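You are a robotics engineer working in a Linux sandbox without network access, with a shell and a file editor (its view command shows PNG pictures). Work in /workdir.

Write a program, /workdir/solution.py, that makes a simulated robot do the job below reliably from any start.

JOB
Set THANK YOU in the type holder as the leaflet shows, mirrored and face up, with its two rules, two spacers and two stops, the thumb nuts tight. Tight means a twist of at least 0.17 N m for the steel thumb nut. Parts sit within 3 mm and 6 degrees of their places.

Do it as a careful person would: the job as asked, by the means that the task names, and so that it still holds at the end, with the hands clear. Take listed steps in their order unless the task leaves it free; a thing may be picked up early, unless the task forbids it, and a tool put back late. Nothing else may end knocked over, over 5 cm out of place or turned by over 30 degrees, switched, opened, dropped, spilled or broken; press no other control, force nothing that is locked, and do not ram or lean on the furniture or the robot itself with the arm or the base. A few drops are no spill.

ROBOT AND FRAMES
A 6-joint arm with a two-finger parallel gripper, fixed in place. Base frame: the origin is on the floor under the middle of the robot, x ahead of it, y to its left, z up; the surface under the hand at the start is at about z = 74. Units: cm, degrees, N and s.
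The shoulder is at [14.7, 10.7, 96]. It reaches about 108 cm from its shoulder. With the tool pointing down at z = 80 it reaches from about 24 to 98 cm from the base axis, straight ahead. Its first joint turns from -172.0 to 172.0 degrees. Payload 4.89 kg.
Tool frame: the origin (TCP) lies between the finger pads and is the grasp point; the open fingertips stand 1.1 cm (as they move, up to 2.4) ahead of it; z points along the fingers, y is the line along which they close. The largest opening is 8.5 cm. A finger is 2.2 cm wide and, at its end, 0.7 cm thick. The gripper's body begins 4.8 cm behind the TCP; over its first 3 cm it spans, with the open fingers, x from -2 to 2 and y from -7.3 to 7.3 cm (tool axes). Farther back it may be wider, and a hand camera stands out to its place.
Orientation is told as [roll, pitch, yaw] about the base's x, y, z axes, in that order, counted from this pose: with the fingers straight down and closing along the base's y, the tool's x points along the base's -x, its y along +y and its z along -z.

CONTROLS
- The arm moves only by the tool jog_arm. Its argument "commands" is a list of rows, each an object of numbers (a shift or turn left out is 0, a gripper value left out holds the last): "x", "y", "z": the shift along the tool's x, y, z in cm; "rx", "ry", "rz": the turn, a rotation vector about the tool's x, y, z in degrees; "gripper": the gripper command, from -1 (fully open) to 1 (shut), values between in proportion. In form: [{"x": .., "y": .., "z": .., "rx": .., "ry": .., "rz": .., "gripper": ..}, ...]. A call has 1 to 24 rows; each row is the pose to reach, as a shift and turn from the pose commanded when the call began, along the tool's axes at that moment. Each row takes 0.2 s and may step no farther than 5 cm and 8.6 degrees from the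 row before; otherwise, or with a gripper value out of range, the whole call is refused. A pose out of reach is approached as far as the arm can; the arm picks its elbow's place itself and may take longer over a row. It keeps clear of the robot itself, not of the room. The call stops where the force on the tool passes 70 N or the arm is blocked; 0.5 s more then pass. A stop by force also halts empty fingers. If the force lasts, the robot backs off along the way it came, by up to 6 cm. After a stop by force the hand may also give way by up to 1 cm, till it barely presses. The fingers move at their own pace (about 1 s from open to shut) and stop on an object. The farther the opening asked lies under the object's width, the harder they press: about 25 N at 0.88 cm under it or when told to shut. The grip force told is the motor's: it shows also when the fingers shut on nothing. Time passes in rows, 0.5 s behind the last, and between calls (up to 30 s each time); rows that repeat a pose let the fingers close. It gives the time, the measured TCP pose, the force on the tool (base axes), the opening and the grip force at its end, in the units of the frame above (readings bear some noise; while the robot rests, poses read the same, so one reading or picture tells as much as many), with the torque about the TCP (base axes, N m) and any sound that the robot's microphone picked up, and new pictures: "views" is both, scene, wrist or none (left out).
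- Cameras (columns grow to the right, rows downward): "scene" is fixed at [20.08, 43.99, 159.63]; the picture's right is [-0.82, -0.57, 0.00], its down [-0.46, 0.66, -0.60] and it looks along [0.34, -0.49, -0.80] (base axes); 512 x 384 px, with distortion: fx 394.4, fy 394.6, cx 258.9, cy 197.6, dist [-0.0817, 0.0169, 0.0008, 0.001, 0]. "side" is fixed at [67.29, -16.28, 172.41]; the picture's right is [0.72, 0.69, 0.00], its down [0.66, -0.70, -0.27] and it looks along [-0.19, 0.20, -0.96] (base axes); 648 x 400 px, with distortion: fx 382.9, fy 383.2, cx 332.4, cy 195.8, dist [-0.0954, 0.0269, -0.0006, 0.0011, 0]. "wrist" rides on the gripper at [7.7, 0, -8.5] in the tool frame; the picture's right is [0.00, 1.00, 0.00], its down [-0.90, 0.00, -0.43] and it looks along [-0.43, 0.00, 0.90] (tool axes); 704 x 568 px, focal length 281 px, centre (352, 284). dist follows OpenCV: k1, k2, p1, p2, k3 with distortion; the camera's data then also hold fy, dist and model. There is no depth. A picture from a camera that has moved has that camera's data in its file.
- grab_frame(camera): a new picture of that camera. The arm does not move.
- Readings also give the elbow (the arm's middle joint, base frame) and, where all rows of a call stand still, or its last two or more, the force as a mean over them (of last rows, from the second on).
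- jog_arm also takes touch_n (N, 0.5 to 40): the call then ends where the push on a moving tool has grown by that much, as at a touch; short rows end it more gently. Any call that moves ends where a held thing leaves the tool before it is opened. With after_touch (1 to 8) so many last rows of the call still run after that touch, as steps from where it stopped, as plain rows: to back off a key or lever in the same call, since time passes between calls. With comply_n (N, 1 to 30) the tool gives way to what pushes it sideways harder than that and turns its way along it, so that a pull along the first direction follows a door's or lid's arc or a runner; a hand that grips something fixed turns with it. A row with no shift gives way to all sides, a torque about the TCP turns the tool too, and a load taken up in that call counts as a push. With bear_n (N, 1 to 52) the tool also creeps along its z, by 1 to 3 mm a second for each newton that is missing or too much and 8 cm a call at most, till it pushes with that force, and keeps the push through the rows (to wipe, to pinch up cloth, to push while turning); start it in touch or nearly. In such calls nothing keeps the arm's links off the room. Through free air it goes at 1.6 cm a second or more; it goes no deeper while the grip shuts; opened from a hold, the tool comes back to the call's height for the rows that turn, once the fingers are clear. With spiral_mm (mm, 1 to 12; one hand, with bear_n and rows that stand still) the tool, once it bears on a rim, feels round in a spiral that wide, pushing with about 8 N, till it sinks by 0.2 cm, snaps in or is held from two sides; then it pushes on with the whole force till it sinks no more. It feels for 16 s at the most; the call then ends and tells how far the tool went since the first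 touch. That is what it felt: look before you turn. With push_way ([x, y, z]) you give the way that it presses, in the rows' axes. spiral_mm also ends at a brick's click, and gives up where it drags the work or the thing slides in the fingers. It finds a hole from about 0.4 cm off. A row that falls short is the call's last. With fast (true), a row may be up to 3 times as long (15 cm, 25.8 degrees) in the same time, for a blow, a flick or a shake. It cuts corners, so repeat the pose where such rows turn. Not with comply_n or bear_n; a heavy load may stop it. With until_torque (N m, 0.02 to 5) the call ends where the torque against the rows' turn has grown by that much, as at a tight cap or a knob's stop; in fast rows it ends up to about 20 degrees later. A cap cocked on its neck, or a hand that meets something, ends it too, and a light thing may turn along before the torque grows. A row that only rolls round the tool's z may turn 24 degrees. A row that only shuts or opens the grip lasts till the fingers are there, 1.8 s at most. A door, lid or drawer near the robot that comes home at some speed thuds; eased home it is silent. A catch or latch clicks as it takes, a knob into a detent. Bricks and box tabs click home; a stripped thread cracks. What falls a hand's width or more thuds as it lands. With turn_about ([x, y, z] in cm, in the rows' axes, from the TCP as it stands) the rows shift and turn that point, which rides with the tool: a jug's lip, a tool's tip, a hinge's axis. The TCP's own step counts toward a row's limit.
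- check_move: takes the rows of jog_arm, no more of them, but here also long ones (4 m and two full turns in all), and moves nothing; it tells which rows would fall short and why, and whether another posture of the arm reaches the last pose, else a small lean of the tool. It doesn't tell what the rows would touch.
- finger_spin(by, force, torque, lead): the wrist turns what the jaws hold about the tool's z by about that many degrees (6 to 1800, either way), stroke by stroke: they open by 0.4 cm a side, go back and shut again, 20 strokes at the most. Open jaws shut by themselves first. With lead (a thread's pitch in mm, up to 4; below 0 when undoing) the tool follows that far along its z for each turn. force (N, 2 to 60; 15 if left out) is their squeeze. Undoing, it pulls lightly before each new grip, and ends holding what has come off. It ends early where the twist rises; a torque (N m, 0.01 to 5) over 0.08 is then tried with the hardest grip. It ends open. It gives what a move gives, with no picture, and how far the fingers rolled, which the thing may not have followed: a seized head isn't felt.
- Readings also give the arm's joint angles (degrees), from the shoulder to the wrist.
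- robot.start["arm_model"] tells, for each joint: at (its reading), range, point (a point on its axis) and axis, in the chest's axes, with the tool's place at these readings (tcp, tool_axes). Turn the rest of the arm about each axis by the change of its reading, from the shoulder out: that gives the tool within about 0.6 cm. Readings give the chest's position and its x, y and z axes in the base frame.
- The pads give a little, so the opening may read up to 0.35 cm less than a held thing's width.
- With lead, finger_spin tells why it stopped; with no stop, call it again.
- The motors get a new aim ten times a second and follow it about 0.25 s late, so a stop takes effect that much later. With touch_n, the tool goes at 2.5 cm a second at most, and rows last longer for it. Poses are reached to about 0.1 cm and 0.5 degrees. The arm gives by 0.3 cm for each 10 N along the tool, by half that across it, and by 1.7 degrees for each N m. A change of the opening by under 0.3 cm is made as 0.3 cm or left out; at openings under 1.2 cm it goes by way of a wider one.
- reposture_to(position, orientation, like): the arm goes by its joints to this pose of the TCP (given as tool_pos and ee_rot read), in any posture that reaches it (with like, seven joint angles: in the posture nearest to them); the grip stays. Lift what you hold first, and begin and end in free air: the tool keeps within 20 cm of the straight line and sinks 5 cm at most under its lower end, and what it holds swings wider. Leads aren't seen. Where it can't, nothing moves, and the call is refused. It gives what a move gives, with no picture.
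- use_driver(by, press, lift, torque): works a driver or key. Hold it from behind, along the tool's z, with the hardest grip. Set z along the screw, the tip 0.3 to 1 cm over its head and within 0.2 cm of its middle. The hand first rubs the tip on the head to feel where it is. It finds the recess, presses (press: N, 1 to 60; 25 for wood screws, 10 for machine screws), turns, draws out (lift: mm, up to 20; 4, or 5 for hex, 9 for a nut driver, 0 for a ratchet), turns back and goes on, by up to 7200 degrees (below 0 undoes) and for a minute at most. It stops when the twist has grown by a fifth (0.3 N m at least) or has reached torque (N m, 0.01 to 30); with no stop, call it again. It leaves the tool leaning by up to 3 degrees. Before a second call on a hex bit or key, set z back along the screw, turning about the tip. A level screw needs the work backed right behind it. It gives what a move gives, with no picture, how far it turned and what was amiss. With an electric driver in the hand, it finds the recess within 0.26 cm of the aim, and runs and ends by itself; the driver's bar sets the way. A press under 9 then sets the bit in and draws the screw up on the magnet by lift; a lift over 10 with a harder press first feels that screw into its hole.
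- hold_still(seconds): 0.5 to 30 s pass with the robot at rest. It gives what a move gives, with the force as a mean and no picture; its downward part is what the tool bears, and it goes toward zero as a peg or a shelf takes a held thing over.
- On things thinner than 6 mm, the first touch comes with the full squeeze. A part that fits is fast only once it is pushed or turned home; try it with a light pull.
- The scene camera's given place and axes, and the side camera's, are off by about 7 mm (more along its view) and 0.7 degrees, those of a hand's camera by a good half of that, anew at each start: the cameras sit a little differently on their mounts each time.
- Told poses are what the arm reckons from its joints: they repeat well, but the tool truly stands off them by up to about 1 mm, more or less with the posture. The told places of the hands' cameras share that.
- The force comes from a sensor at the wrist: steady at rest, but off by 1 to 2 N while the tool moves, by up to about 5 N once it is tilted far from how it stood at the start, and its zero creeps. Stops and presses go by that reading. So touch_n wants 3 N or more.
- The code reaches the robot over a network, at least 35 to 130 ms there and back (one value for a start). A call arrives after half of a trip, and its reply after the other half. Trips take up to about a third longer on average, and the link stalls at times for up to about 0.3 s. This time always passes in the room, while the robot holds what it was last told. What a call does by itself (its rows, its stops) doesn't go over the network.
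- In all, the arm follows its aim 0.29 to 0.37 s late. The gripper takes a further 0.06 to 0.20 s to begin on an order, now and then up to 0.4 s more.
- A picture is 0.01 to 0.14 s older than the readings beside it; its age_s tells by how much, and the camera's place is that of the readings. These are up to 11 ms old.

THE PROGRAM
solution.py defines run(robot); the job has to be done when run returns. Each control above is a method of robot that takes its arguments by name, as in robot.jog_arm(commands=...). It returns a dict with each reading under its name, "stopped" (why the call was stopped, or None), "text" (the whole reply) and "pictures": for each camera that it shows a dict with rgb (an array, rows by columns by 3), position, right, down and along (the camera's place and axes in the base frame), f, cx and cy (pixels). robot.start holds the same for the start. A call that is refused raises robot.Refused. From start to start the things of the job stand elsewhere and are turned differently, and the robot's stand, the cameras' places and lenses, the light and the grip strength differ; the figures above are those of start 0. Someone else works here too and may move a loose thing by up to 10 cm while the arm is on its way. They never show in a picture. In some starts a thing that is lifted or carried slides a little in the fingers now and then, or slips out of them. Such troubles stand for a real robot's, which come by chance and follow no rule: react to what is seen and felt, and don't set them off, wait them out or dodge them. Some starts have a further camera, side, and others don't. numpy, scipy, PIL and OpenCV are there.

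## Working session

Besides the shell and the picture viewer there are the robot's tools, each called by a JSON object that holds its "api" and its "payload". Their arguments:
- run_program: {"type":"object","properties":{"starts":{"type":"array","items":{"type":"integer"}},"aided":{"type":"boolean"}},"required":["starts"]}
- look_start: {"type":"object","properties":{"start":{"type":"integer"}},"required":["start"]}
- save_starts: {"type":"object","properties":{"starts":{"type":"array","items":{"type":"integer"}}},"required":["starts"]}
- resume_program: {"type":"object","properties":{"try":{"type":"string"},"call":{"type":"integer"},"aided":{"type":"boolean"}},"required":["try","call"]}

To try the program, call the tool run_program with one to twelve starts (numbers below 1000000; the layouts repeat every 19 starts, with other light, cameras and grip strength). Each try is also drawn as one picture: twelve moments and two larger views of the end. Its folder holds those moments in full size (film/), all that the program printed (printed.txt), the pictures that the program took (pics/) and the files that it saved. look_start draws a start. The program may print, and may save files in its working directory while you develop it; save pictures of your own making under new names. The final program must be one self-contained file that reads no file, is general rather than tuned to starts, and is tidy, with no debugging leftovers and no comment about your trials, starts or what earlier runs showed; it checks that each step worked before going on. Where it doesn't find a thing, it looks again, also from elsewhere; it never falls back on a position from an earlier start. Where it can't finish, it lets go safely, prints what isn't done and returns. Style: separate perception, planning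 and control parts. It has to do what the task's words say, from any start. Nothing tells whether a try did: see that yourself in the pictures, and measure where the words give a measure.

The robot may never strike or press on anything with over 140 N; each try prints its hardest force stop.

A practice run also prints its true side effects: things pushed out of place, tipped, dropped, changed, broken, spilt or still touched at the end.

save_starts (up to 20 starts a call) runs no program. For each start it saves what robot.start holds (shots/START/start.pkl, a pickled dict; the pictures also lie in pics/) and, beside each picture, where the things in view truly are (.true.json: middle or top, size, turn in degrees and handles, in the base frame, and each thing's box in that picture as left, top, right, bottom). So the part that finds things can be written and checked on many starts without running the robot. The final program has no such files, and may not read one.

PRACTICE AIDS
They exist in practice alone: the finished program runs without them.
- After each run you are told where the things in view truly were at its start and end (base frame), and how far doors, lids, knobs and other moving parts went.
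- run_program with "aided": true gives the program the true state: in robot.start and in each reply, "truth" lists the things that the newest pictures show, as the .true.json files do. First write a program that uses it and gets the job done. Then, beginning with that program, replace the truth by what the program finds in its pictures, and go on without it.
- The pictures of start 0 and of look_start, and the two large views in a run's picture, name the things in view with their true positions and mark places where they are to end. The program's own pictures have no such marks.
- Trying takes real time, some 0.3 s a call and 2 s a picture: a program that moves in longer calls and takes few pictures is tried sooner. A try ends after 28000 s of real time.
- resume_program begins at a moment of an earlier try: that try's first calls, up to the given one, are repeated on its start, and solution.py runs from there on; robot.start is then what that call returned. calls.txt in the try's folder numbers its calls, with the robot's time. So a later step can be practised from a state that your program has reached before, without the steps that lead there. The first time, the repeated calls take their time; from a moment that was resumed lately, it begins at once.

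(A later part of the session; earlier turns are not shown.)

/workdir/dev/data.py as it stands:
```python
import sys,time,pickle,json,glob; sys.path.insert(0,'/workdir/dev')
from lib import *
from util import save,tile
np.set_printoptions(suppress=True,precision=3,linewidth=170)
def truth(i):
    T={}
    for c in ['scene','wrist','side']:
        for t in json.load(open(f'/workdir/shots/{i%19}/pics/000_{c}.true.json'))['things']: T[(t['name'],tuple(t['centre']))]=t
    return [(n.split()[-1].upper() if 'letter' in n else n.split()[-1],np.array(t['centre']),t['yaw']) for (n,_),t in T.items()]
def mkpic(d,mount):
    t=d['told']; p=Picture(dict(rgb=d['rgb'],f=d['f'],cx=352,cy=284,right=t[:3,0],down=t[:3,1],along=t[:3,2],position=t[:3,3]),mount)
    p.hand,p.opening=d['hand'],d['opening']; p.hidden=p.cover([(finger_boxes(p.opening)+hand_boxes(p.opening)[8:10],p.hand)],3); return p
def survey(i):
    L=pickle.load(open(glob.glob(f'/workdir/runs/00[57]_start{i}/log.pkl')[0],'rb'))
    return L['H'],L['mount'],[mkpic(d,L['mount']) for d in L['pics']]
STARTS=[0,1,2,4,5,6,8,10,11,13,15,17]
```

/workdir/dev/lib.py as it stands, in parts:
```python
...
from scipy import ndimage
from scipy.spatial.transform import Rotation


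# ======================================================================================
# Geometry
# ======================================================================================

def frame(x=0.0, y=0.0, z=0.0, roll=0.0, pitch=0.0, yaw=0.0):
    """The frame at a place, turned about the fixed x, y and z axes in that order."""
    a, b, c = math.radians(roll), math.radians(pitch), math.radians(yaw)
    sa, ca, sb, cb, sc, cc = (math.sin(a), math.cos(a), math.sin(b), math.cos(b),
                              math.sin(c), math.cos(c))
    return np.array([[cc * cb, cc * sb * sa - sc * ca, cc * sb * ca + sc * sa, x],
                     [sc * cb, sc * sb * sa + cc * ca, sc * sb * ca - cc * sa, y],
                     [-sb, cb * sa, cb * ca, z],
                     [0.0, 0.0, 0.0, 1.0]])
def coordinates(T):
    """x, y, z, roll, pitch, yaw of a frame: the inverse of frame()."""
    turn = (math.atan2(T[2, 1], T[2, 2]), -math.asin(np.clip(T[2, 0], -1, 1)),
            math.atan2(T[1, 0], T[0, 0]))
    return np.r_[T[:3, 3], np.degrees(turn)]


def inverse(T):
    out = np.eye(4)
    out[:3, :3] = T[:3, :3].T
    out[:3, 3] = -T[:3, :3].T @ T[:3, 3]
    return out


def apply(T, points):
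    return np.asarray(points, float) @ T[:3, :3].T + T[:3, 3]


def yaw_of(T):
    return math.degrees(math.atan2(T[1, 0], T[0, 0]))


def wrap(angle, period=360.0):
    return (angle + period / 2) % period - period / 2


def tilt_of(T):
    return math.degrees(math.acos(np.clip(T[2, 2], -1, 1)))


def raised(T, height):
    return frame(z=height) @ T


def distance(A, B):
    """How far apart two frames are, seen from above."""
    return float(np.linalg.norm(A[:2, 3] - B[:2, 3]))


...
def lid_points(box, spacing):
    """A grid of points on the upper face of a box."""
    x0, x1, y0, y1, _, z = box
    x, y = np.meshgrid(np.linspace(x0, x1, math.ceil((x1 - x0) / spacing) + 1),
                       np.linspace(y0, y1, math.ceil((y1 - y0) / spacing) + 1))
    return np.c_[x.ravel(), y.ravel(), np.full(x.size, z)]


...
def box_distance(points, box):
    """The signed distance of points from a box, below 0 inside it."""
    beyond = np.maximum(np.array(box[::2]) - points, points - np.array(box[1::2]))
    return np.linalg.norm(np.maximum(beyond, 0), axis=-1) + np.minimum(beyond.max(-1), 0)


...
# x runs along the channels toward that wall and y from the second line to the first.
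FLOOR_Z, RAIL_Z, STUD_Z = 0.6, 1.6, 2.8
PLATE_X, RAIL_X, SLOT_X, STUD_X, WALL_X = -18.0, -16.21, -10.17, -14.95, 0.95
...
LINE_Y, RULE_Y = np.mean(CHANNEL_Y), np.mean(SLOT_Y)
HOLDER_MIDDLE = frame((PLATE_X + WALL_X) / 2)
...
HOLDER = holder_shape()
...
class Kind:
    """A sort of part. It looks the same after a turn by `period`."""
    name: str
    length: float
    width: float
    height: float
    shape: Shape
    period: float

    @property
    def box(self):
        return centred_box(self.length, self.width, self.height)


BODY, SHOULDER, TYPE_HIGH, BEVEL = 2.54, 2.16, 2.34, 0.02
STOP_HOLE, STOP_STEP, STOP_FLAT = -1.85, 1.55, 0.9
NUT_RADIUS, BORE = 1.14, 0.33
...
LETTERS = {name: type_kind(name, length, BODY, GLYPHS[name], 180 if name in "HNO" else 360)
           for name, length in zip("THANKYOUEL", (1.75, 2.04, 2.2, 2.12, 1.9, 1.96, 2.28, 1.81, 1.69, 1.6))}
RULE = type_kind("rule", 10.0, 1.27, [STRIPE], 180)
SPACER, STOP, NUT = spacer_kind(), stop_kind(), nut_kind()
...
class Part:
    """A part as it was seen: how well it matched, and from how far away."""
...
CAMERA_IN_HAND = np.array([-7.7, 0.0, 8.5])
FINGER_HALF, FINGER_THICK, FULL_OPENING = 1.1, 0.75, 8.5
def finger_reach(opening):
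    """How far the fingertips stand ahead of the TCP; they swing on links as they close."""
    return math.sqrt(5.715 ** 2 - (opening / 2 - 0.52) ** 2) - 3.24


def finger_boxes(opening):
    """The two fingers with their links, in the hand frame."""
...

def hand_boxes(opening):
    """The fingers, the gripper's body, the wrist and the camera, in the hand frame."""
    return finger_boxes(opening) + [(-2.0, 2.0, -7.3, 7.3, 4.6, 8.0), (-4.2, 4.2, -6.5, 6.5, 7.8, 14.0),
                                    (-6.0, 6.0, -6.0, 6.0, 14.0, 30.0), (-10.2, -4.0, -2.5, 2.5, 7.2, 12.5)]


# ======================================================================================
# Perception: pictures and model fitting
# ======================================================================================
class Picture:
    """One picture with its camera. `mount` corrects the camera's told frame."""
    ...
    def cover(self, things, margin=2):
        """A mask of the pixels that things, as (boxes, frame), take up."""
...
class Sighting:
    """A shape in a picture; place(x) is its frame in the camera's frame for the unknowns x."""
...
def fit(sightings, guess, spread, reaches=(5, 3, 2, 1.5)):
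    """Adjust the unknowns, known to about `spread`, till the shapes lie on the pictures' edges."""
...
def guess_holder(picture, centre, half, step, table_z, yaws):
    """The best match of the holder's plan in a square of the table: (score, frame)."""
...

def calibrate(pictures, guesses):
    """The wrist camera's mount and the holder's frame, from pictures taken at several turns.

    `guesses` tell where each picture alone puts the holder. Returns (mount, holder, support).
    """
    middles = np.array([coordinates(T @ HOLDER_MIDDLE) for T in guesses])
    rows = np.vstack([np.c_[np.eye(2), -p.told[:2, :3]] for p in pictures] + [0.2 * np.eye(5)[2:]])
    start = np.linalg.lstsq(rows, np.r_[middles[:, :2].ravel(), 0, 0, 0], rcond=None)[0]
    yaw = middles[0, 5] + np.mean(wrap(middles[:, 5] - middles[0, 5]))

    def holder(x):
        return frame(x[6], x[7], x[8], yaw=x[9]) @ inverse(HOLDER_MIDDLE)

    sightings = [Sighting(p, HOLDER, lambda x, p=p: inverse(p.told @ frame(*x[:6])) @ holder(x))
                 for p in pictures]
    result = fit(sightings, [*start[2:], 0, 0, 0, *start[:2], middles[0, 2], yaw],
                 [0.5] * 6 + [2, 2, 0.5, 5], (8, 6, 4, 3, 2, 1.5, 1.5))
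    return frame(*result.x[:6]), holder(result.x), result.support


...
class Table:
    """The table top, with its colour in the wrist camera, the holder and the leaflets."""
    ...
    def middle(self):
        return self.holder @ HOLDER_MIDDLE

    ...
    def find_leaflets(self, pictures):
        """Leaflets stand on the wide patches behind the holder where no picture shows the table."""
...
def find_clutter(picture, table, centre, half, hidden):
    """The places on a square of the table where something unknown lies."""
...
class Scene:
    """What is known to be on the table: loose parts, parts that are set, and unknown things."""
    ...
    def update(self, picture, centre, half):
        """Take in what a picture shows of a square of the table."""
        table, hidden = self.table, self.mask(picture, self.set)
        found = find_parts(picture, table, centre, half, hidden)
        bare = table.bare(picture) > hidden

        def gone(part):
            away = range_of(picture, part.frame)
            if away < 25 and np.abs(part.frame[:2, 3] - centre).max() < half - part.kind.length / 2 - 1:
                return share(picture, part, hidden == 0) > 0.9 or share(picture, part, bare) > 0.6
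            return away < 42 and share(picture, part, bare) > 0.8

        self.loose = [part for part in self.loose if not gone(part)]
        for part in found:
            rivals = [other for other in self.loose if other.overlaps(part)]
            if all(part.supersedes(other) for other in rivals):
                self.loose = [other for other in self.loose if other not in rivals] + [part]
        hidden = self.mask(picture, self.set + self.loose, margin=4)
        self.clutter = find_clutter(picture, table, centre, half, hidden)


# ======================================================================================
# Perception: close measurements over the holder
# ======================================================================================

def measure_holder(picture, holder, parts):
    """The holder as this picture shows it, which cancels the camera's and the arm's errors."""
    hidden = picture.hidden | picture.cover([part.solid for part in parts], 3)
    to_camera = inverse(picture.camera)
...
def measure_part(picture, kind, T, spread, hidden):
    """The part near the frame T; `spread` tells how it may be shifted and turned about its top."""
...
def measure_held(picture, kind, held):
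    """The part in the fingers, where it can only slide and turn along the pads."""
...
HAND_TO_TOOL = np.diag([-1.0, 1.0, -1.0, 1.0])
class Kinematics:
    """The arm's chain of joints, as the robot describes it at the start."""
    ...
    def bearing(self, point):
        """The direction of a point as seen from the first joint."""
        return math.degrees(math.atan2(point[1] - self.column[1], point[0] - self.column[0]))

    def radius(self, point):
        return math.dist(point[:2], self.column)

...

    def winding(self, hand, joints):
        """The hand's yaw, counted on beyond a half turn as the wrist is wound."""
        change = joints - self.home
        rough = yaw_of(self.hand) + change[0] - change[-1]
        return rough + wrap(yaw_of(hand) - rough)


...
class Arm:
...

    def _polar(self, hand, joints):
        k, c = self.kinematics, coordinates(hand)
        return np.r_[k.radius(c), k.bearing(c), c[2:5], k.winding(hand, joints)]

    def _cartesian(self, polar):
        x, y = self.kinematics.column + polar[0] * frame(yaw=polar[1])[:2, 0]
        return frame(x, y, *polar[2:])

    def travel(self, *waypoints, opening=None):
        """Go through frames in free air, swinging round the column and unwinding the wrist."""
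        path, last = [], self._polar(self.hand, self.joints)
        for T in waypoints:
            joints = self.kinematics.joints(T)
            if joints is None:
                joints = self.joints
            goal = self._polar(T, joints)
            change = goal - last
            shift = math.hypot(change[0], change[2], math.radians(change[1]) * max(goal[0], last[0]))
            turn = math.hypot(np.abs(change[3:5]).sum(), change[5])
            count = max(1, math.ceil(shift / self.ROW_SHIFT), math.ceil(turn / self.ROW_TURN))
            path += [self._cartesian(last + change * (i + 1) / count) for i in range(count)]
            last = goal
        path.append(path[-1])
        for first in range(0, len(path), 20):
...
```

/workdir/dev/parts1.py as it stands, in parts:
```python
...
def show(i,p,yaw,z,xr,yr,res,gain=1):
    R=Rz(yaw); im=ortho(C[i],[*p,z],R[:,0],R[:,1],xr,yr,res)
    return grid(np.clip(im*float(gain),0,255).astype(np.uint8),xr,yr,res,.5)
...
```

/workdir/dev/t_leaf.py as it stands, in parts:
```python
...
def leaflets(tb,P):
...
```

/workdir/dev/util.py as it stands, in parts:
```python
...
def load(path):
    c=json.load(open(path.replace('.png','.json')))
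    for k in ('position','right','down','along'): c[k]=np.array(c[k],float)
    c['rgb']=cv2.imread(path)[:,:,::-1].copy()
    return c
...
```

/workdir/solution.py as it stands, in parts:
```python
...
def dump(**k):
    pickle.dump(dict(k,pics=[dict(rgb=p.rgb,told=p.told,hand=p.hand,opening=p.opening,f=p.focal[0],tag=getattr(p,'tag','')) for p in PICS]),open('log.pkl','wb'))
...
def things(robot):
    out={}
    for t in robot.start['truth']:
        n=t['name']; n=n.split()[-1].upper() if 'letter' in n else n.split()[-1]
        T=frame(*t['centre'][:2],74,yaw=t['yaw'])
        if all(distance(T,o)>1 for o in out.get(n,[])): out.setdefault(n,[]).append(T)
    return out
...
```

```bash
cd /workdir; python - <<'E'
s=open('src/e_kinematics.py').read()
a=s.index("    def winding(self")
s=s[:a]+'''    def _polar(self, hand, joints):
        """Radius, bearing, height and angles; the yaw counts on as the wrist is wound."""
        place, change = coordinates(hand), joints - self.home
        rough = yaw_of(self.hand) + change[0] - change[-1]
        return np.r_[self.radius(place), self.bearing(place), place[2:5], rough + wrap(place[5] - rough)]

    def path(self, hand, joints, waypoints, shift):
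        """Frames from the hand through waypoints, swinging round the column, `shift` apart."""
        path, last = [], self._polar(hand, joints)
        for T in waypoints:
            reached = self.joints(T)
            joints = joints if reached is None else reached
            change = self._polar(T, joints) - last
            swing = math.radians(change[1]) * max(last[0], last[0] + change[0])
            turn = math.hypot(np.abs(change[3:5]).sum(), change[5])
            count = math.ceil(max(0.1, math.hypot(change[0], change[2], swing) / shift, turn / 8.0))
            for _ in range(count):
                last = last + change / count
                path.append(frame(*self.column + last[0] * frame(yaw=last[1])[:2, 0], *last[2:]))
        return path


'''
open('src/e_kinematics.py','w').write(s)
s=open('src/b_models.py').read()
a=s.index("def hand_boxes")
s=s[:a]+'''def gripper_boxes(opening):
    return finger_boxes(opening) + [(-2.0, 2.0, -7.3, 7.3, 4.6, 8.0), (-4.2, 4.2, -6.5, 6.5, 7.8, 14.0)]


def hand_boxes(opening):
    """The gripper, the wrist and the camera, in the hand frame."""
    return gripper_boxes(opening) + [(-6, 6, -6, 6, 14, 30), (-10.2, -4.0, -2.5, 2.5, 7.2, 12.5)]


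'''
open('src/b_models.py','w').write(s)
E
cat > src/f_planning.py <<'E'
# ======================================================================================
# Planning: the steps, grasps and ways
# ======================================================================================

@dataclass(eq=False)
class Step:
    """A part of a kind is to stand at `place`, in the holder's frame."""
    kind: Kind
    place: np.ndarray

    def __str__(self):
        return f"{self.kind.name} on the {'first' if self.place[1, 3] > 0 else 'second'} line's side"

    @property
    def in_line(self):
        return self.kind not in (STOP, NUT, RULE)


def leaflet_steps():
    steps = []
    for side, text in ((1, "THANK"), (-1, " YOU ")):
        x = -BEVEL
        for sign in text:
            kind = LETTERS.get(sign, SPACER)
            steps.append(Step(kind, frame(x - kind.length / 2, side * LINE_Y, FLOOR_Z)))
            x -= kind.length
    for kind, x, y, z in ((STOP, STUD_X - STOP_HOLE, LINE_Y, FLOOR_Z),
                          (NUT, STUD_X, LINE_Y, FLOOR_Z + STOP_FLAT), (RULE, SLOT_X / 2, RULE_Y, FLOOR_Z)):
        steps += [Step(kind, frame(x, side * y, z)) for side in (1, -1)]
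    return steps


def carry_height(kind):
    """How high over the table a part is carried: above all else, even if it hangs askew."""
    return 4.0 + 0.1 * kind.length


@dataclass
class Grip:
    """A way to hold a part: the hand in the part's frame, and the width between the pads."""
    hand: np.ndarray
    span: float
    cost: float
    final: bool     # whether the part can be set in the holder with this grip


def grip(kind, x, tip, turn=0, pitch=0, cost=0.0, final=False):
    """The grip at x along the part, with the fingers' lowest corner `tip` over its underside."""
    span = kind.length if turn % 180 else kind.width
    height = tip + 0.6 * math.cos(math.radians(pitch)) + FINGER_HALF * abs(math.sin(math.radians(pitch)))
    hand = frame(x, 0, height, pitch=pitch, yaw=turn) @ frame(z=finger_reach(span) - 0.6)
    return Grip(hand, span, cost + abs(pitch) / 10, final)


def grips(kind):
    """Grips to set a part with, which spare rails and neighbours, and grips just to move it."""
    over_rails = RAIL_Z - FLOOR_Z + 0.1
    inside = min(0.0, kind.length / 2 - FINGER_HALF - 0.15)
    if kind is STOP:
        final, moving = [grip(kind, 1.7, 0.6, final=True)], [(1.7, 0), (0.6, 0), (0, 90)]
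    elif kind is NUT:
        final, moving = [grip(kind, 0, 0.3, final=True)], [(0, 0)]
    elif kind is RULE:
        final = [grip(kind, x, over_rails, cost=abs(x), final=True) for x in (0, -1, 1)]
        moving = [(0, 0), (-2, 0), (2, 0)]
    else:
        final = [grip(kind, inside, over_rails, turn, cost=turn / 180, final=True) for turn in (0, 180)]
        moving = [(0, 0), (0, 90), (-0.7, 0), (0.7, 0)]
    return final + [grip(kind, x, tip, turn + flip, pitch, 5 + tip + abs(x) / 2)
                    for x, turn in moving for flip in (0, 180) for pitch in (0, -10, 10, -20, 20, -32, 32)
                    for tip in (0.35, over_rails, RAIL_Z + 0.15)
                    if tip < (0.5 if kind is STOP and x < 1 else kind.height - 0.5)]


@dataclass
class Grasp:
    grip: Grip
    hand: np.ndarray
    opening: float

    @property
    def hover(self):
        return raised(self.hand, 8.0)


class Planner:
    """Finds poses and ways for the hand that the arm reaches and that touch nothing."""

    def __init__(self, kinematics, scene):
        self.kinematics, self.scene, self.table = kinematics, scene, scene.table

    def _leaflet_points(self):
        return [apply(T, lid_points(boxes[0], 1.0) + (0, 0, 0.6)) for boxes, T in self.table.leaflets]

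    def _obstacles(self, near, without=None):
        """Points on top of everything around a place."""
        scene, table = self.scene, self.table
        points = np.concatenate(
            [apply(table.holder, HOLDER.surface), *self._leaflet_points(),
             np.c_[scene.clutter, np.full(len(scene.clutter), table.z + 2.6)]]
            + [apply(p.frame, p.kind.shape.surface) for p in scene.loose + scene.set if p is not without])
        away = np.linalg.norm(points[:, :2] - near[:2, 3], axis=1)
        return points[away < 10 + points[:, 2] - table.z]

    @staticmethod
    def _clearance(hand, boxes, points):
        local = apply(inverse(hand), points)
        return min(box_distance(local, box).min(initial=9.0) for box in boxes)

    def _fit_in(self, hand, span, points):
        """The best opening for the fingers at a pose, and a cost for being close to things."""
        shut = self._clearance(hand, hand_boxes(span), points)
        options = []
        for extra, cost in ((1.7, 0.0), (0.8, 0.7)):
            room = min(shut, self._clearance(hand, finger_boxes(span + extra), points))
            options.append((cost + 8 * max(0.0, 0.4 - room) if room > 0.03 else math.inf, span + extra))
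        return min(options)

    def grasp(self, part, hand_now):
        """The best grasp of a part, or None."""
        points = self._obstacles(part.frame, without=part)
        turns = np.arange(0, 360, max(part.kind.period, 15))
        options = []
        for way, turn in itertools.product(grips(part.kind), turns):
            hand = part.frame @ frame(yaw=turn) @ way.hand
            options.append((way.cost + abs(wrap(yaw_of(hand) - yaw_of(hand_now))) / 360, way, hand))
        best, lowest = None, math.inf
        for cost, way, hand in sorted(options, key=lambda option: option[0]):
            if cost >= lowest:
                break
            closeness, opening = self._fit_in(hand, way.span, points)
            grasp = Grasp(way, hand, opening)
            if cost + closeness < lowest and self.reaches(grasp.hand, grasp.hover):
                best, lowest = grasp, cost + closeness
        return best

    def reaches(self, *hands):
        return all(self.kinematics.joints(hand) is not None for hand in hands)

    def free_places(self, kind, held, hand_now):
        """Frames on bare table near the holder where a held part can be put down, best first."""
        places = [self.table.middle @ frame(x, y) for x in range(-32, 33, 4) for y in range(-28, 5, 4)]
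        for place in sorted(places, key=lambda T: distance(T, hand_now) + distance(T, self.table.middle)):
            points = self._obstacles(place)
            room = np.linalg.norm(points[:, :2] - place[:2, 3], axis=1).min(initial=99)
            if room < max(kind.length / 2 + 2, 4.5):
                continue
            for turn in (0, 45, -45, 90, -90):
                T = place @ frame(yaw=turn)
                if self.reaches(T @ inverse(held), raised(T, 8) @ inverse(held)):
                    yield T
                    break

    def route(self, hand, joints, goal, shift):
        """A path to a goal above the parts; it bends toward the user to pass the leaflets."""
        def before_leaflets(T):
            back = max(0.0, apply(inverse(self.table.middle), T[:3, 3])[1])
            return frame(*-back * self.table.middle[:3, 1]) @ T

        points = np.concatenate(self._leaflet_points() + [np.zeros((0, 3))])
        boxes = hand_boxes(5.0)
        best, widest = None, -math.inf
        for via in ([], [before_leaflets(hand)], [before_leaflets(goal)],
                    [before_leaflets(hand), before_leaflets(goal)]):
            path = self.kinematics.path(hand, joints, via + [goal], shift)
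            room = min(self._clearance(T, boxes, points) for T in path)
            if room > widest + 0.2:
                best, widest = path, room
            if room > 1.0:
                break
        if widest < -0.3:
            raise Trouble("a leaflet is in the way")
        return best

    def view(self, point, height, yaw, pitch=0.0):
        """The hand's frame with the camera over a point, or as near to that as is free."""
        points = np.concatenate(self._leaflet_points() + [np.zeros((0, 3))])
        return viewpoint(self.kinematics, (*point[:2], self.table.z + height), yaw, pitch,
                         lambda T: self._clearance(T, hand_boxes(FULL_OPENING), points) > 1.5)


def viewpoint(kinematics, eye, yaw, pitch, free=lambda T: True):
    """The hand's frame that puts the camera at a point, drawn toward mid-reach if need be."""
    outward = frame(yaw=kinematics.bearing(eye))[:3, 0] * np.sign(kinematics.radius(eye) - 50)
    for back, turn in itertools.product(range(0, 40, 2), (0, 25, -25)):
        T = frame(*eye - back * outward, pitch=pitch, yaw=yaw + turn) @ frame(*-CAMERA_IN_HAND)
        if kinematics.joints(T) is not None and free(T):
            return T
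    raise Trouble("a viewpoint is out of reach")


E
cat > src/g_arm.py <<'E'
# ======================================================================================
# Control: the arm
# ======================================================================================

class Arm:
    """Moves of the hand frame, always reckoned from the measured pose."""

    FREE_SHIFT, CARRY_SHIFT = 4.6, 2.0

    def __init__(self, robot):
        self.robot = robot
        self.kinematics = Kinematics(robot.start)
        self.mount = np.eye(4)
        self.span = None
        self._read(robot.start)

    def _read(self, reply):
        self.hand = frame(*reply["tool_pos"], *reply["ee_rot"])
        self.joints = np.array(reply["joint angles"], float)[self.kinematics.moving]
        self.opening = float(np.clip(reply["opening"], 0, FULL_OPENING))
        self.stopped = reply["stopped"] or ""

    def _rows(self, frames, opening):
        rows = []
        for T in frames:
            step = HAND_TO_TOOL @ inverse(self.hand) @ T @ HAND_TO_TOOL
            turn = Rotation.from_matrix(step[:3, :3]).as_rotvec(degrees=True)
            row = dict(zip(("x", "y", "z", "rx", "ry", "rz"), map(float, np.r_[step[:3, 3], turn])))
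            if opening is not None:
                row["gripper"] = float(np.clip(1 - 2 * opening / FULL_OPENING, -1, 1))
            rows.append(row)
        return rows

    def jog(self, frames, opening=None, **options):
        """Run through frames; tells whether the arm was stopped on the way."""
        for first in range(0, len(frames), 22):
            rows = self._rows(frames[first:first + 22], opening)
            self._read(self.robot.jog_arm(commands=rows, **options))
            if self.span and ("left the tool" in self.stopped or self.opening < self.span - 0.7):
                self.span = None
                raise Slipped("the part slipped out of the fingers")
            if self.stopped:
                return True
        return False

    def follow(self, path, opening=None):
        """Run along a path through free air and come to rest."""
        if self.jog(path + path[-1:], opening):
            raise Trouble("the arm was stopped on its way")

    def move(self, *waypoints, opening=None):
        shift = self.CARRY_SHIFT if self.span else self.FREE_SHIFT
        self.follow(self.kinematics.path(self.hand, self.joints, waypoints, shift), opening)

    def rise(self, height):
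        self.move(raised(self.hand, max(0.0, height)))

    def feel(self, shift, force, step=0.2):
        """Shift the hand in a straight line till it meets a force; tells whether it did."""
        count = math.ceil(np.linalg.norm(shift) / step + 1e-6)
        path = [frame(*np.multiply(shift, (i + 1) / count)) @ self.hand for i in range(count)]
        return self.jog(path, touch_n=force)

    def aim(self, goal, tolerance):
        """Come down on a pose, anew till the scatter of the motors leaves the hand close to it."""
        self.move(raised(goal, 0.5), goal)
        for _ in range(7):
            if distance(self.hand, goal) < tolerance:
                return
            self.follow([raised(goal, height) for height in (0.6, 0.6, 0.4, 0.2, 0)])

    def grip(self, span):
        """Shut the fingers; tells whether they hold something of about that width."""
        self.jog([self.hand], opening=0.0)
        if abs(self.opening - span) < 0.4:
            self.span = span
        return self.span is not None

    def open(self, opening):
        self.span = None
        self.jog([self.hand], opening)

    def spin(self, angle, torque):
        """Turn a nut between the fingers; returns why the turning ended early, if it did."""
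        self._read(self.robot.finger_spin(by=angle, force=15, torque=torque, lead=math.copysign(1.0, angle)))
        return self.stopped

    def look(self):
        """A wrist picture, with the gripper masked."""
        picture = Picture(self.robot.grab_frame(camera="wrist")["pictures"]["wrist"], self.mount)
        picture.show_hand(self.hand, self.opening, margin=3 if self.mount[:3, 3].any() else 16)
        return picture


E
cat > src/h_job.py <<'E'
# ======================================================================================
# Control: the job
# ======================================================================================

TABLE_Z = 74.0
TWIST = 0.3
CALIBRATION_VIEWS = ((-3, 0, 20, 0, 0), (0, 1, 24, 90, 20), (3, 0, 20, 180, 0), (0, -7, 18, 90, -18))
SURVEY_VIEWS = ((0, -24), (-27, -24), (-27, -7), (-27, 9), (0, 7), (27, 9), (27, -7), (27, -24))
SEARCH_VIEWS = ((38, -14), (38, 4), (33, 16), (14, 2), (-14, 2), (-33, 14), (-38, -2), (-38, -20),
                (-18, -32), (-14, -15), (14, -15), (18, -32))


class Job:
    def __init__(self, robot):
        self.robot = robot
        self.arm = Arm(robot)
        self.steps, self.done = leaflet_steps(), []
        self.table = self.scene = self.planner = None
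        self.held = None

    # ---- Looking around --------------------------------------------------------------

    def spot_holder(self):
        """A rough frame of the holder from the fixed cameras; the arm steps aside if need be."""
        arm, start = self.arm, self.arm.hand
        pictures = {name: data for name, data in self.robot.start["pictures"].items() if name != "wrist"}
        for swing in (30, -30, None):
            for data in pictures.values():
                score, holder = guess_holder(Picture(data), np.array([50.0, 0.0]), 100, 0.6,
                                             TABLE_Z, range(0, 360, 5))
                if score > 0.72:
                    return holder
            if swing:
                column = frame(*arm.kinematics.column)
                arm.move(column @ frame(z=10, yaw=swing) @ inverse(column) @ start)
                pictures = {name: self.robot.grab_frame(camera=name)["pictures"][name] for name in pictures}
        raise Trouble("the holder was not found")

    def view_holder(self, holder, x, y, height, turn, pitch):
        """A picture from a point near the holder's middle."""
        eye = apply(holder @ HOLDER_MIDDLE, (x, y, height))
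        self.arm.move(viewpoint(self.arm.kinematics, eye, yaw_of(holder) + turn, pitch), opening=FULL_OPENING)
        return self.arm.look()

    def survey(self):
        """Calibrate the wrist camera on the holder, then find the leaflets and the parts."""
        arm, holder = self.arm, self.spot_holder()
        pictures, guesses = [], []
        for view in ((0, -3, 30, 90, 0),) + CALIBRATION_VIEWS:
            picture = self.view_holder(holder, *view)
            score, guess = guess_holder(picture, (holder @ HOLDER_MIDDLE)[:2, 3], 22, 0.25, TABLE_Z,
                                        yaw_of(holder) + np.arange(-9, 10, 1.5))
            if score > 0.55:
                holder = guesses[0] if guesses else guess
                pictures.append(picture)
                guesses.append(guess)
        if len(pictures) < 3:
            raise Trouble("the wrist camera does not find the holder")
        arm.mount, holder, _ = calibrate(pictures, *first_estimate(pictures, guesses))
        wide = [self.view_holder(holder, x, y, 30, 90, 0) for x, y in SURVEY_VIEWS]
        arm.mount, holder, support = calibrate(pictures + wide, arm.mount, holder)
        if support < 0.6:
            raise Trouble("the holder could not be measured")
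        for picture in pictures + wide:
            picture.camera = picture.told @ arm.mount
            picture.show_hand(picture.hand, picture.opening)
        self.table = Table(holder, pictures[0])
        self.table.find_leaflets(pictures + wide)
        self.scene = Scene(self.table)
        self.planner = Planner(arm.kinematics, self.scene)
        for picture in pictures[:1] + wide:
            self.scene.update(picture, picture.eye[:2], 26)

    def go(self, goal, opening=None):
        arm = self.arm
        shift = arm.CARRY_SHIFT if arm.span else arm.FREE_SHIFT
        arm.follow(self.planner.route(arm.hand, arm.joints, goal, shift), opening)

    def look_at(self, point, height, turn=90):
        self.go(self.planner.view(point, height, yaw_of(self.table.holder) + turn), FULL_OPENING)
        picture = self.arm.look()
        self.scene.update(picture, picture.eye[:2], height)
        return picture

    def find(self, kind, near):
        """A loose part of a kind; looks around `near`, and then everywhere, if none is known."""
        views = [(near, 22, 90), (near, 30, 0)] if near is not None else []
        views += [(apply(self.table.middle, (x, y, 0)), 24, 90) for x, y in SEARCH_VIEWS]
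        for view in views + [None]:
            parts = [part for part in self.scene.loose if part.kind is kind]
            if parts:
                return min(parts, key=lambda part: distance(part.frame, self.table.middle))
            if view:
                self.look_at(*view)
        raise Missing(f"no loose {kind.name} was found")

    # ---- Taking parts and putting them down ------------------------------------------

    def pick(self, part):
        """Look at a part from close by, take it and lift it; returns the grip."""
        arm, grasp = self.arm, None
        for _ in range(4):
            grasp, earlier = self.planner.grasp(part, arm.hand), grasp
            if grasp is None and earlier is None:
                self.look_at(part.frame[:3, 3], 20)
                part = self.scene.nearest(part)
                grasp = self.planner.grasp(part, arm.hand)
            if grasp is None:
                raise Trouble(f"there is no way to grasp the {part.kind.name}")
            step = inverse(arm.hand) @ grasp.hover
            if earlier and np.linalg.norm(step[:3, 3]) < 1.5 and abs(yaw_of(step)) < 20:
                break
            self.go(grasp.hover, grasp.opening)
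            self.scene.update(arm.look(), part.frame[:2, 3], 11)
            part = self.scene.nearest(part)
        else:
            raise Trouble(f"the {part.kind.name} does not stay in sight")
        arm.move(raised(grasp.hand, 3.5), opening=grasp.opening)
        self.scene.loose.remove(part)
        if arm.feel((0, 0, grasp.hand[2, 3] - arm.hand[2, 3]), force=6, step=0.35):
            raise Trouble(f"the fingers touched something beside the {part.kind.name}")
        if not arm.grip(grasp.grip.span):
            raise Trouble(f"the fingers missed the {part.kind.name}")
        x, _, z = (inverse(arm.hand) @ grasp.hand)[:3, 3]
        self.held = Part(part.kind, frame(x, 0, z) @ inverse(grasp.grip.hand))
        arm.rise(self.table.z + carry_height(part.kind) - part.frame[2, 3])
        return grasp.grip

    def carry(self, T):
        """Bring the held part over a frame, at carrying height."""
        above = raised(T, self.table.z + carry_height(self.held.kind) - T[2, 3])
        self.go(above @ inverse(self.held.frame))

    def held_frame(self):
        return self.arm.hand @ self.held.frame

    def let_go(self, rise=4.0):
        arm = self.arm
        arm.open(min(arm.opening + 0.8, FULL_OPENING))
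        self.held = None
        arm.rise(rise)

    def put_down(self):
        """Stand the held part on a free place of the table."""
        arm, kind = self.arm, self.held.kind
        arm.rise(self.table.z + carry_height(kind) - self.held_frame()[2, 3])
        for place in itertools.islice(self.planner.free_places(kind, self.held.frame, arm.hand), 0, 9, 3):
            self.carry(place)
            touched = arm.feel((0, 0, place[2, 3] - 0.8 - self.held_frame()[2, 3]), force=4, step=0.25)
            if not touched or self.held_frame()[2, 3] < place[2, 3] + 1.0:
                self.let_go(rise=6.0)
                self.scene.loose.append(Part(kind, place, 0.6, 30.0))
                return self.scene.loose[-1]
            arm.rise(3.0)
        raise Trouble("there is no free place on the table")

    # ---- Setting parts in the holder -------------------------------------------------

    def sight(self, step):
        """Measure the held part and the holder in one picture; returns the step's frame."""
        picture = self.arm.look()
        seen = measure_held(picture, step.kind, self.held.frame)
        if seen.quality < 0.55:
            raise Trouble(f"the {step.kind.name} is not seen well in the fingers")
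        self.held.frame = inverse(self.arm.hand) @ seen.frame
        if tilt_of(self.held.frame) > 8:
            raise Trouble(f"the {step.kind.name} has turned in the fingers")
        return measure_holder(picture, self.table.holder, self.scene.set + [seen]) @ step.place

    def lower(self, step):
        """Lower the held part into its place, or on the stud, and push it up to its neighbour."""
        arm, kind = self.arm, step.kind
        on_stud = kind in (STOP, NUT)
        gap = frame(-0.6 if step.in_line else 0.0)
        self.carry(self.table.holder @ step.place @ gap)
        for attempt in range(4):
            target = self.sight(step)
            entry = (STUD_Z if on_stud else RAIL_Z) + 0.35 - step.place[2, 3]
            arm.aim(raised(target @ gap, entry) @ inverse(self.held.frame), 0.035 if on_stud else 0.07)
            tip = -self.held.frame[2, 3] - finger_reach(arm.opening)
            rest = THREAD_Z if kind is NUT else max(FLOOR_Z, RAIL_Z - tip)
            rest += target[2, 3] - step.place[2, 3]
            for force in (3.5, 5, 7):
                arm.feel((0, 0, rest - 0.25 - self.held_frame()[2, 3]), force, step=0.15)
                if self.held_frame()[2, 3] < rest + (0.45 if kind is NUT else 0.25):
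                    return self.push_up(target) if step.in_line else None
            arm.rise(self.table.z + carry_height(kind) - self.held_frame()[2, 3])
        raise Trouble(f"the {kind.name} does not go in")

    def push_up(self, target):
        for force in (4, 6):
            short = -(inverse(target) @ self.held_frame())[0, 3]
            self.arm.feel(target[:3, 0] * (short + 0.3), force, step=0.15)
            if (inverse(target) @ self.held_frame())[0, 3] > -0.1:
                return

    def tighten(self, step):
        """Run the nut down its stud till the twist is reached."""
        arm = self.arm
        stud = self.held_frame()
        arm.open(2 * NUT_RADIUS + 0.9)
        self.held = None
        for tip, angle in ((0.8, 1440), (0.4, 720), (0.4, 720), (0.4, 720), (0.4, 720)):
            z = self.table.z + RAIL_Z + tip + finger_reach(2 * NUT_RADIUS)
            arm.move(frame(*stud[:2, 3], z, yaw=yaw_of(self.table.holder)), opening=2 * NUT_RADIUS + 0.9)
            reason = arm.spin(angle, TWIST)
            if reason:
                break
        arm.open(2 * NUT_RADIUS + 0.9)
        arm.rise(4.0)

    def check(self, step):
        """Whether the step's part is seen to sit in its place."""
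        picture = self.arm.look()
        expected = Part(step.kind, self.table.holder @ step.place)
        holder = measure_holder(picture, self.table.holder, self.scene.set + [expected])
        seen = measure_part(picture, step.kind, holder @ step.place, (0.3, 0.2, 0.2, 3, 3, 3), picture.hidden)
        error = inverse(holder @ step.place) @ seen.frame
        self.error = coordinates(error), seen.quality
        return seen.quality > 0.55 and np.abs(error[:3, 3]).max() < 0.25 and tilt_of(error) < 5

    def carry_out(self, step):
        near = None
        for _ in range(6):
            try:
                part = self.find(step.kind, near)
                near = part.frame[:3, 3]
                if not self.pick(part).final:
                    self.put_down()
                    continue
                self.lower(step)
                if step.kind is NUT:
                    self.tighten(step)
                else:
                    self.let_go()
                self.check(step)
                self.scene.set.append(Part(step.kind, self.table.holder @ step.place))
                self.done.append(step)
                return
            except Missing:
                raise
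            except Trouble as trouble:
                print(f"{step}: {trouble}")
                if self.arm.span:
                    self.put_down()
                else:
                    near = self.arm.hand[:3, 3]
                    self.held = None
                    self.arm.open(self.arm.opening + 0.8)
                    self.arm.rise(8.0)
                    self.look_at(near, 22)
        raise Trouble(f"the {step} could not be set")


def run(robot):
    job = Job(robot)
    try:
        job.survey()
        for step in job.steps:
            job.carry_out(step)
    except Trouble as trouble:
        print("Stopped:", trouble)
    job.arm.rise(10)
E
python - <<'E'
s=open('src/c_vision.py').read()
a=s.index("def calibrate(")
s=s[:a]+'''def first_estimate(pictures, guesses):
    """The camera's mount and the holder's frame, from where each picture puts the holder."""
    middles = np.array([coordinates(T @ HOLDER_MIDDLE) for T in guesses])
    rows = np.vstack([np.c_[np.eye(2), -p.told[:2, :3]] for p in pictures] + [0.2 * np.eye(5)[2:]])
    x = np.linalg.lstsq(rows, np.r_[middles[:, :2].ravel(), 0, 0, 0], rcond=None)[0]
    yaw = middles[0, 5] + np.mean(wrap(middles[:, 5] - middles[0, 5]))
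    return frame(*x[2:]), frame(*x[:2], middles[0, 2], yaw=yaw) @ inverse(HOLDER_MIDDLE)


def calibrate(pictures, mount, holder):
    """The mount and the holder's frame that fit all pictures best, and the fit's support."""
    def moved(x):
        return holder @ HOLDER_MIDDLE @ frame(*x[6:9], yaw=x[9]) @ inverse(HOLDER_MIDDLE)

    sightings = [Sighting(p, HOLDER, lambda x, p=p: inverse(p.told @ frame(*x[:6])) @ moved(x))
                 for p in pictures]
    result = fit(sightings, np.r_[coordinates(mount), 0, 0, 0, 0], [0.5] * 6 + [2, 2, 0.5, 5],
                 (8, 6, 4, 3, 2, 1.5, 1.5))
    return frame(*result.x[:6]), moved(result.x), result.support


'''
s=s.replace('''    @property
    def eye(self):''','''    def show_hand(self, hand, opening, margin=3):
        """Note how the hand stood, and hide the gripper."""
        self.hand, self.opening = hand, opening
        self.hidden = self.cover([(gripper_boxes(opening), hand)], margin)

    @property
    def eye(self):''')
open('src/c_vision.py','w').write(s)
s=open('src/a_geometry.py').read()
s=s.replace('''from scipy.spatial.transform import Rotation

''','''from scipy.spatial.transform import Rotation


class Trouble(Exception):
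    """A step did not work out."""


class Slipped(Trouble):
    """The held part has left the fingers."""


class Missing(Trouble):
    """A part is nowhere to be seen."""

''')
open('src/a_geometry.py','w').write(s)
s=open('src/b_models.py').read()
s=s.replace("FLOOR_Z, RAIL_Z, STUD_Z = 0.6, 1.6, 2.8","FLOOR_Z, RAIL_Z, THREAD_Z, STUD_Z = 0.6, 1.6, 2.1, 2.85")
open('src/b_models.py','w').write(s)
s=open('src/d_finding.py').read()
s=s.replace('''        self.clutter = find_clutter(picture, table, centre, half, hidden)
''','''        self.clutter = find_clutter(picture, table, centre, half, hidden)

    def nearest(self, part):
        """The newest sighting of a part, which may have been moved."""
        parts = [other for other in self.loose
                 if other.kind is part.kind and distance(other.frame, part.frame) < 13]
        if not parts:
            raise Trouble(f"the {part.kind.name} is no longer where it was")
        return min(parts, key=lambda other: distance(other.frame, part.frame))
''')
open('src/d_finding.py','w').write(s)
E
cat > dev/debug_main.py <<'E'


# ---- dev only ----
import pickle, time, traceback
np.set_printoptions(suppress=True,precision=3,linewidth=200)
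_LOG=open("log.txt","w"); _PICS=[]; _J=[None]
def log(*a): _LOG.write(" ".join(map(str,a))+"\n"); _LOG.flush()
_print=print
def print(*a): log('PRINT',*a); _print(*a)
def _rel():
    j=_J[0]
    if j is None or j.table is None: return ''
    T=j.arm.hand@j.held.frame if j.held else j.arm.hand
    return ('P' if j.held else 'H')+str(coordinates(inverse(j.table.holder)@T))
def _wrap(owner,name,show):
    f=owner[name] if isinstance(owner,dict) else getattr(owner,name)
    def g(*a,**k):
        r=f(*a,**k)
        try:
            s=show(r,*a,**k)
            if s is not None: log(' ',name,s)
        except Exception: log(traceback.format_exc())
        return r
    owner.__setitem__(name,g) if isinstance(owner,dict) else setattr(owner,name,g)
_read=Arm._read
def _r(self,reply): self.reply=reply; _read(self,reply)
Arm._read=_r
def _look(r,arm):
    j=_J[0]; _PICS.append(dict(rgb=r.rgb,told=r.told,hand=r.hand,opening=r.opening,f=r.focal[0],tag=len(j.done),held=(j.held.kind.name,j.held.frame.copy()) if j.held else None)); return '#%d t=%.0f'%(len(_PICS)-1,arm.reply['t'])
_wrap(Arm,'look',_look)
_wrap(Arm,'feel',lambda r,arm,shift,force,step=0:f"{np.round(shift,2)} {force} -> {r} {_rel()} F{arm.reply['wrist_force']}")
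_wrap(Arm,'aim',lambda r,arm,goal,tol:f"{coordinates(inverse(goal)@arm.hand)}")
_wrap(Arm,'grip',lambda r,arm,span:f"{r} {span} {arm.opening} {arm.reply['gripper_force']}")
_wrap(Arm,'spin',lambda r,arm,a,t:_rel()+' | '.join(l for l in arm.reply['text'].split('\n') if not l.startswith(('chest','elbow','joint','tool_pos','ee_rot','wrist'))))
_wrap(Planner,'grasp',lambda r,pl,part,h:f"{part.kind.name} q{part.quality:.2f} r{part.range:.0f} {coordinates(part.frame)} -> "+(f"{np.round(coordinates(r.grip.hand),1)} final {r.grip.final} open {r.opening:.1f}" if r else 'NONE'))
_wrap(globals(),'measure_held',lambda r,p,kind,held:f"q{r.quality:.2f} {coordinates(inverse(p.hand@held)@r.frame)}")
_wrap(globals(),'measure_holder',lambda r,p,H,parts:f"{coordinates(inverse(H)@r)}")
_wrap(globals(),'calibrate',lambda r,*a:f"{coordinates(r[0])} {coordinates(r[1])} {r[2]:.2f}")
_wrap(Job,'check',lambda r,j,step:f"{r} {getattr(j,'error','')}")
_wrap(Job,'survey',lambda r,j:' '.join(sorted(p.kind.name for p in j.scene.loose)))
_wrap(Job,'put_down',lambda r,j,*a,**k:f"{_rel()}")
_co=Job.carry_out
def _c(self,step,*a): log('STEP',step); return _co(self,step,*a)
Job.carry_out=_c
_ji=Job.__init__
def _i(self,robot): _J[0]=self; _ji(self,robot)
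Job.__init__=_i
_run=run
def run(robot):
    try: _run(robot)
    except Exception: log(traceback.format_exc()); raise
    finally:
        j=_J[0]; log('END done',len(j.done),'cpu',round(time.process_time()))
        for d in _PICS: d['rgb']=cv2.imencode('.png',d['rgb'])[1] if 0 else None
        if j.table: pickle.dump(dict(H=j.table.holder,mount=j.arm.mount,leaflets=j.table.leaflets,pics=_PICS),open('log.pkl','wb'))
E
cat > dev/mk.sh <<'E'
#!/bin/bash
cd /workdir; cat src/[a-h]_*.py > dev/lib.py; cp dev/lib.py solution.py
if [ "$1" != final ]; then cat dev/debug_main.py >> solution.py; fi
python -c "import ast;ast.parse(open('/workdir/solution.py').read())"
E
bash dev/mk.sh; cat > dev/t_plan.py <<'E'
from data import *
for i in range(19):
    st=pickle.load(open(f'/workdir/shots/{i}/start.pkl','rb')); K=Kinematics(st)
    if i in STARTS:
        H,m,P=survey(i); H[2,3]=74; tb=Table(H,P[0]); tb.find_leaflets(P)
    else:
        sc,H=guess_holder(Picture(st['pictures']['scene']),np.array([50,0.]),100,0.6,74,range(0,360,5)); tb=Table(H,Picture(st['pictures']['scene']))
    S=Scene(tb); kinds=dict(LETTERS,rule=RULE,stop=STOP,nut=NUT,spacer=SPACER)
    S.loose=[Part(kinds[n],frame(*c[:2],74,yaw=y)) for n,c,y in truth(i)]; pl=Planner(K,S); out=[]; t0=time.time()
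    for p in S.loose:
        g=pl.grasp(p,H)
        if g is None: out.append(p.kind.name+':NONE')
        elif g.grip.cost>0 or g.opening-g.grip.span<1: out.append(f"{p.kind.name}:{'' if g.grip.final else 'MOVE'}{np.round(coordinates(g.grip.hand)[[0,4,5]],1).tolist()}o{g.opening-g.grip.span:.1f}")
    print(i,len(S.loose),round(time.time()-t0,1),*out)
E
python dev/t_plan.py
```

```text
0 16 0.1
1 16 0.1 T:[-0.4, -0.0, 0.0]o0.8 K:[-0.3, -0.0, 0.0]o0.8
2 16 0.2 nut:MOVE[-0.3, -10.0, 0.0]o1.7
3 16 0.1
4 16 0.1 T:[-0.4, -0.0, 180.0]o1.7 A:MOVE[0.0, -0.0, 90.0]o1.7 U:[-0.3, -0.0, 180.0]o1.7
5 16 0.1
6 16 0.4 stop:[1.7, -0.0, 0.0]o0.8 nut:MOVE[-0.3, -10.0, 0.0]o1.7
7 16 0.1
8 16 0.5 K:MOVE[0.0, -0.0, -90.0]o1.7 spacer:MOVE[-0.0, -20.0, 90.0]o1.7
9 16 0.1
10 16 0.1 Y:[-0.3, -0.0, 180.0]o1.7 U:[-0.3, -0.0, 0.0]o0.8
11 16 0.1 stop:MOVE[0.0, -0.0, 90.0]o1.7 stop:MOVE[0.0, -0.0, 90.0]o1.7
12 16 0.1 Y:MOVE[0.0, -0.0, -90.0]o1.7
13 16 0.3 spacer:MOVE[0.0, -0.0, 90.0]o0.8 Y:MOVE[0.0, 10.0, 90.0]o1.7
14 16 1.1 N:MOVE[0.0, -0.0, 0.0]o1.7 nut:MOVE[-0.3, -10.0, 0.0]o1.7
15 16 0.1 K:MOVE[0.3, 10.0, 0.0]o1.7 stop:MOVE[0.0, -0.0, 90.0]o1.7
16 16 0.1
17 16 0.1 T:MOVE[0.0, -0.0, 90.0]o1.7
18 16 0.3 K:[-0.3, -0.0, 180.0]o1.7 Y:[-0.3, -0.0, 180.0]o1.7 O:MOVE[-0.7, -0.0, 180.0]o0.8 stop:MOVE[0.0, 10.0, 90.0]o1.7
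```

{"api": "run_program", "payload": {"starts": [0]}}

```text
start 0: the program ran to its end; ended at 881 s after 353 calls; force stops 0; side effects: none; picture: runs/011_start0/film.png
truly, at the start (base frame, cm): brass letter t middle [61.2, 32.0, 75.2], turned -98.0 degrees; brass letter h middle [73.8, 14.1, 75.2], turned -139.0 degrees; brass letter a middle [45.2, 28.8, 75.2], turned 22.0 degrees; brass letter n middle [51.6, 17.8, 75.2], turned 153.0 degrees; brass letter k middle [69.0, 12.9, 75.2], turned 96.0 degrees; blank spacer middle [48.9, -29.1, 75.0], turned -58.0 degrees; brass letter y middle [56.4, 14.6, 75.2], turned 115.0 degrees; brass letter o middle [70.7, 29.1, 75.2], turned 130.0 degrees; brass letter u middle [43.5, 3.8, 75.2], turned 122.0 degrees; blank spacer middle [64.1, -26.3, 75.0], turned -166.0 degrees; brass rule middle [50.7, -19.2, 75.2], turned 35.0 degrees; line stop middle [44.2, -10.3, 75.0], turned 2.0 degrees; brass rule middle [42.3, -2.2, 75.2], turned 13.0 degrees; line stop middle [61.6, -12.4, 75.0], turned -118.0 degrees; steel thumb nut middle [73.0, -18.1, 74.6], turned 49.0 degrees; steel thumb nut middle [70.8, -13.3, 74.6], turned 33.0 degrees
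truly, at the end (base frame, cm): brass letter t middle [64.3, -5.7, 75.8], turned -90.0 degrees; brass letter h middle [64.3, -3.8, 75.8], turned -90.0 degrees; brass letter a middle [64.3, -1.7, 75.8], turned -90.0 degrees; brass letter n middle [64.3, 0.5, 75.8], turned 90.0 degrees; brass letter k middle [64.3, 2.5, 75.8], turned -90.0 degrees; blank spacer middle [59.7, 2.5, 75.6], turned -90.0 degrees; brass letter y middle [59.7, -3.6, 75.8], turned -90.0 degrees; brass letter o middle [59.7, -1.5, 75.8], turned 90.0 degrees; brass letter u middle [59.7, 0.6, 75.8], turned -90.0 degrees; blank spacer middle [59.7, -5.6, 75.6], turned -90.0 degrees; brass rule middle [55.8, -1.6, 75.8], turned 90.0 degrees; line stop middle [59.7, 6.5, 75.6], turned -90.0 degrees; brass rule middle [68.3, -1.5, 75.8], turned -90.0 degrees; line stop middle [64.3, 6.5, 75.6], turned -90.0 degrees; steel thumb nut middle [59.7, 8.3, 76.1], turned -2.0 degrees; steel thumb nut middle [64.3, 8.3, 76.1], turned 39.0 degrees
T on the first line's side: the fingers missed the T
N on the first line's side: the part slipped out of the fingers
O on the second line's side: the part slipped out of the fingers
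rule on the second line's side: the rule has turned in the fingers
```

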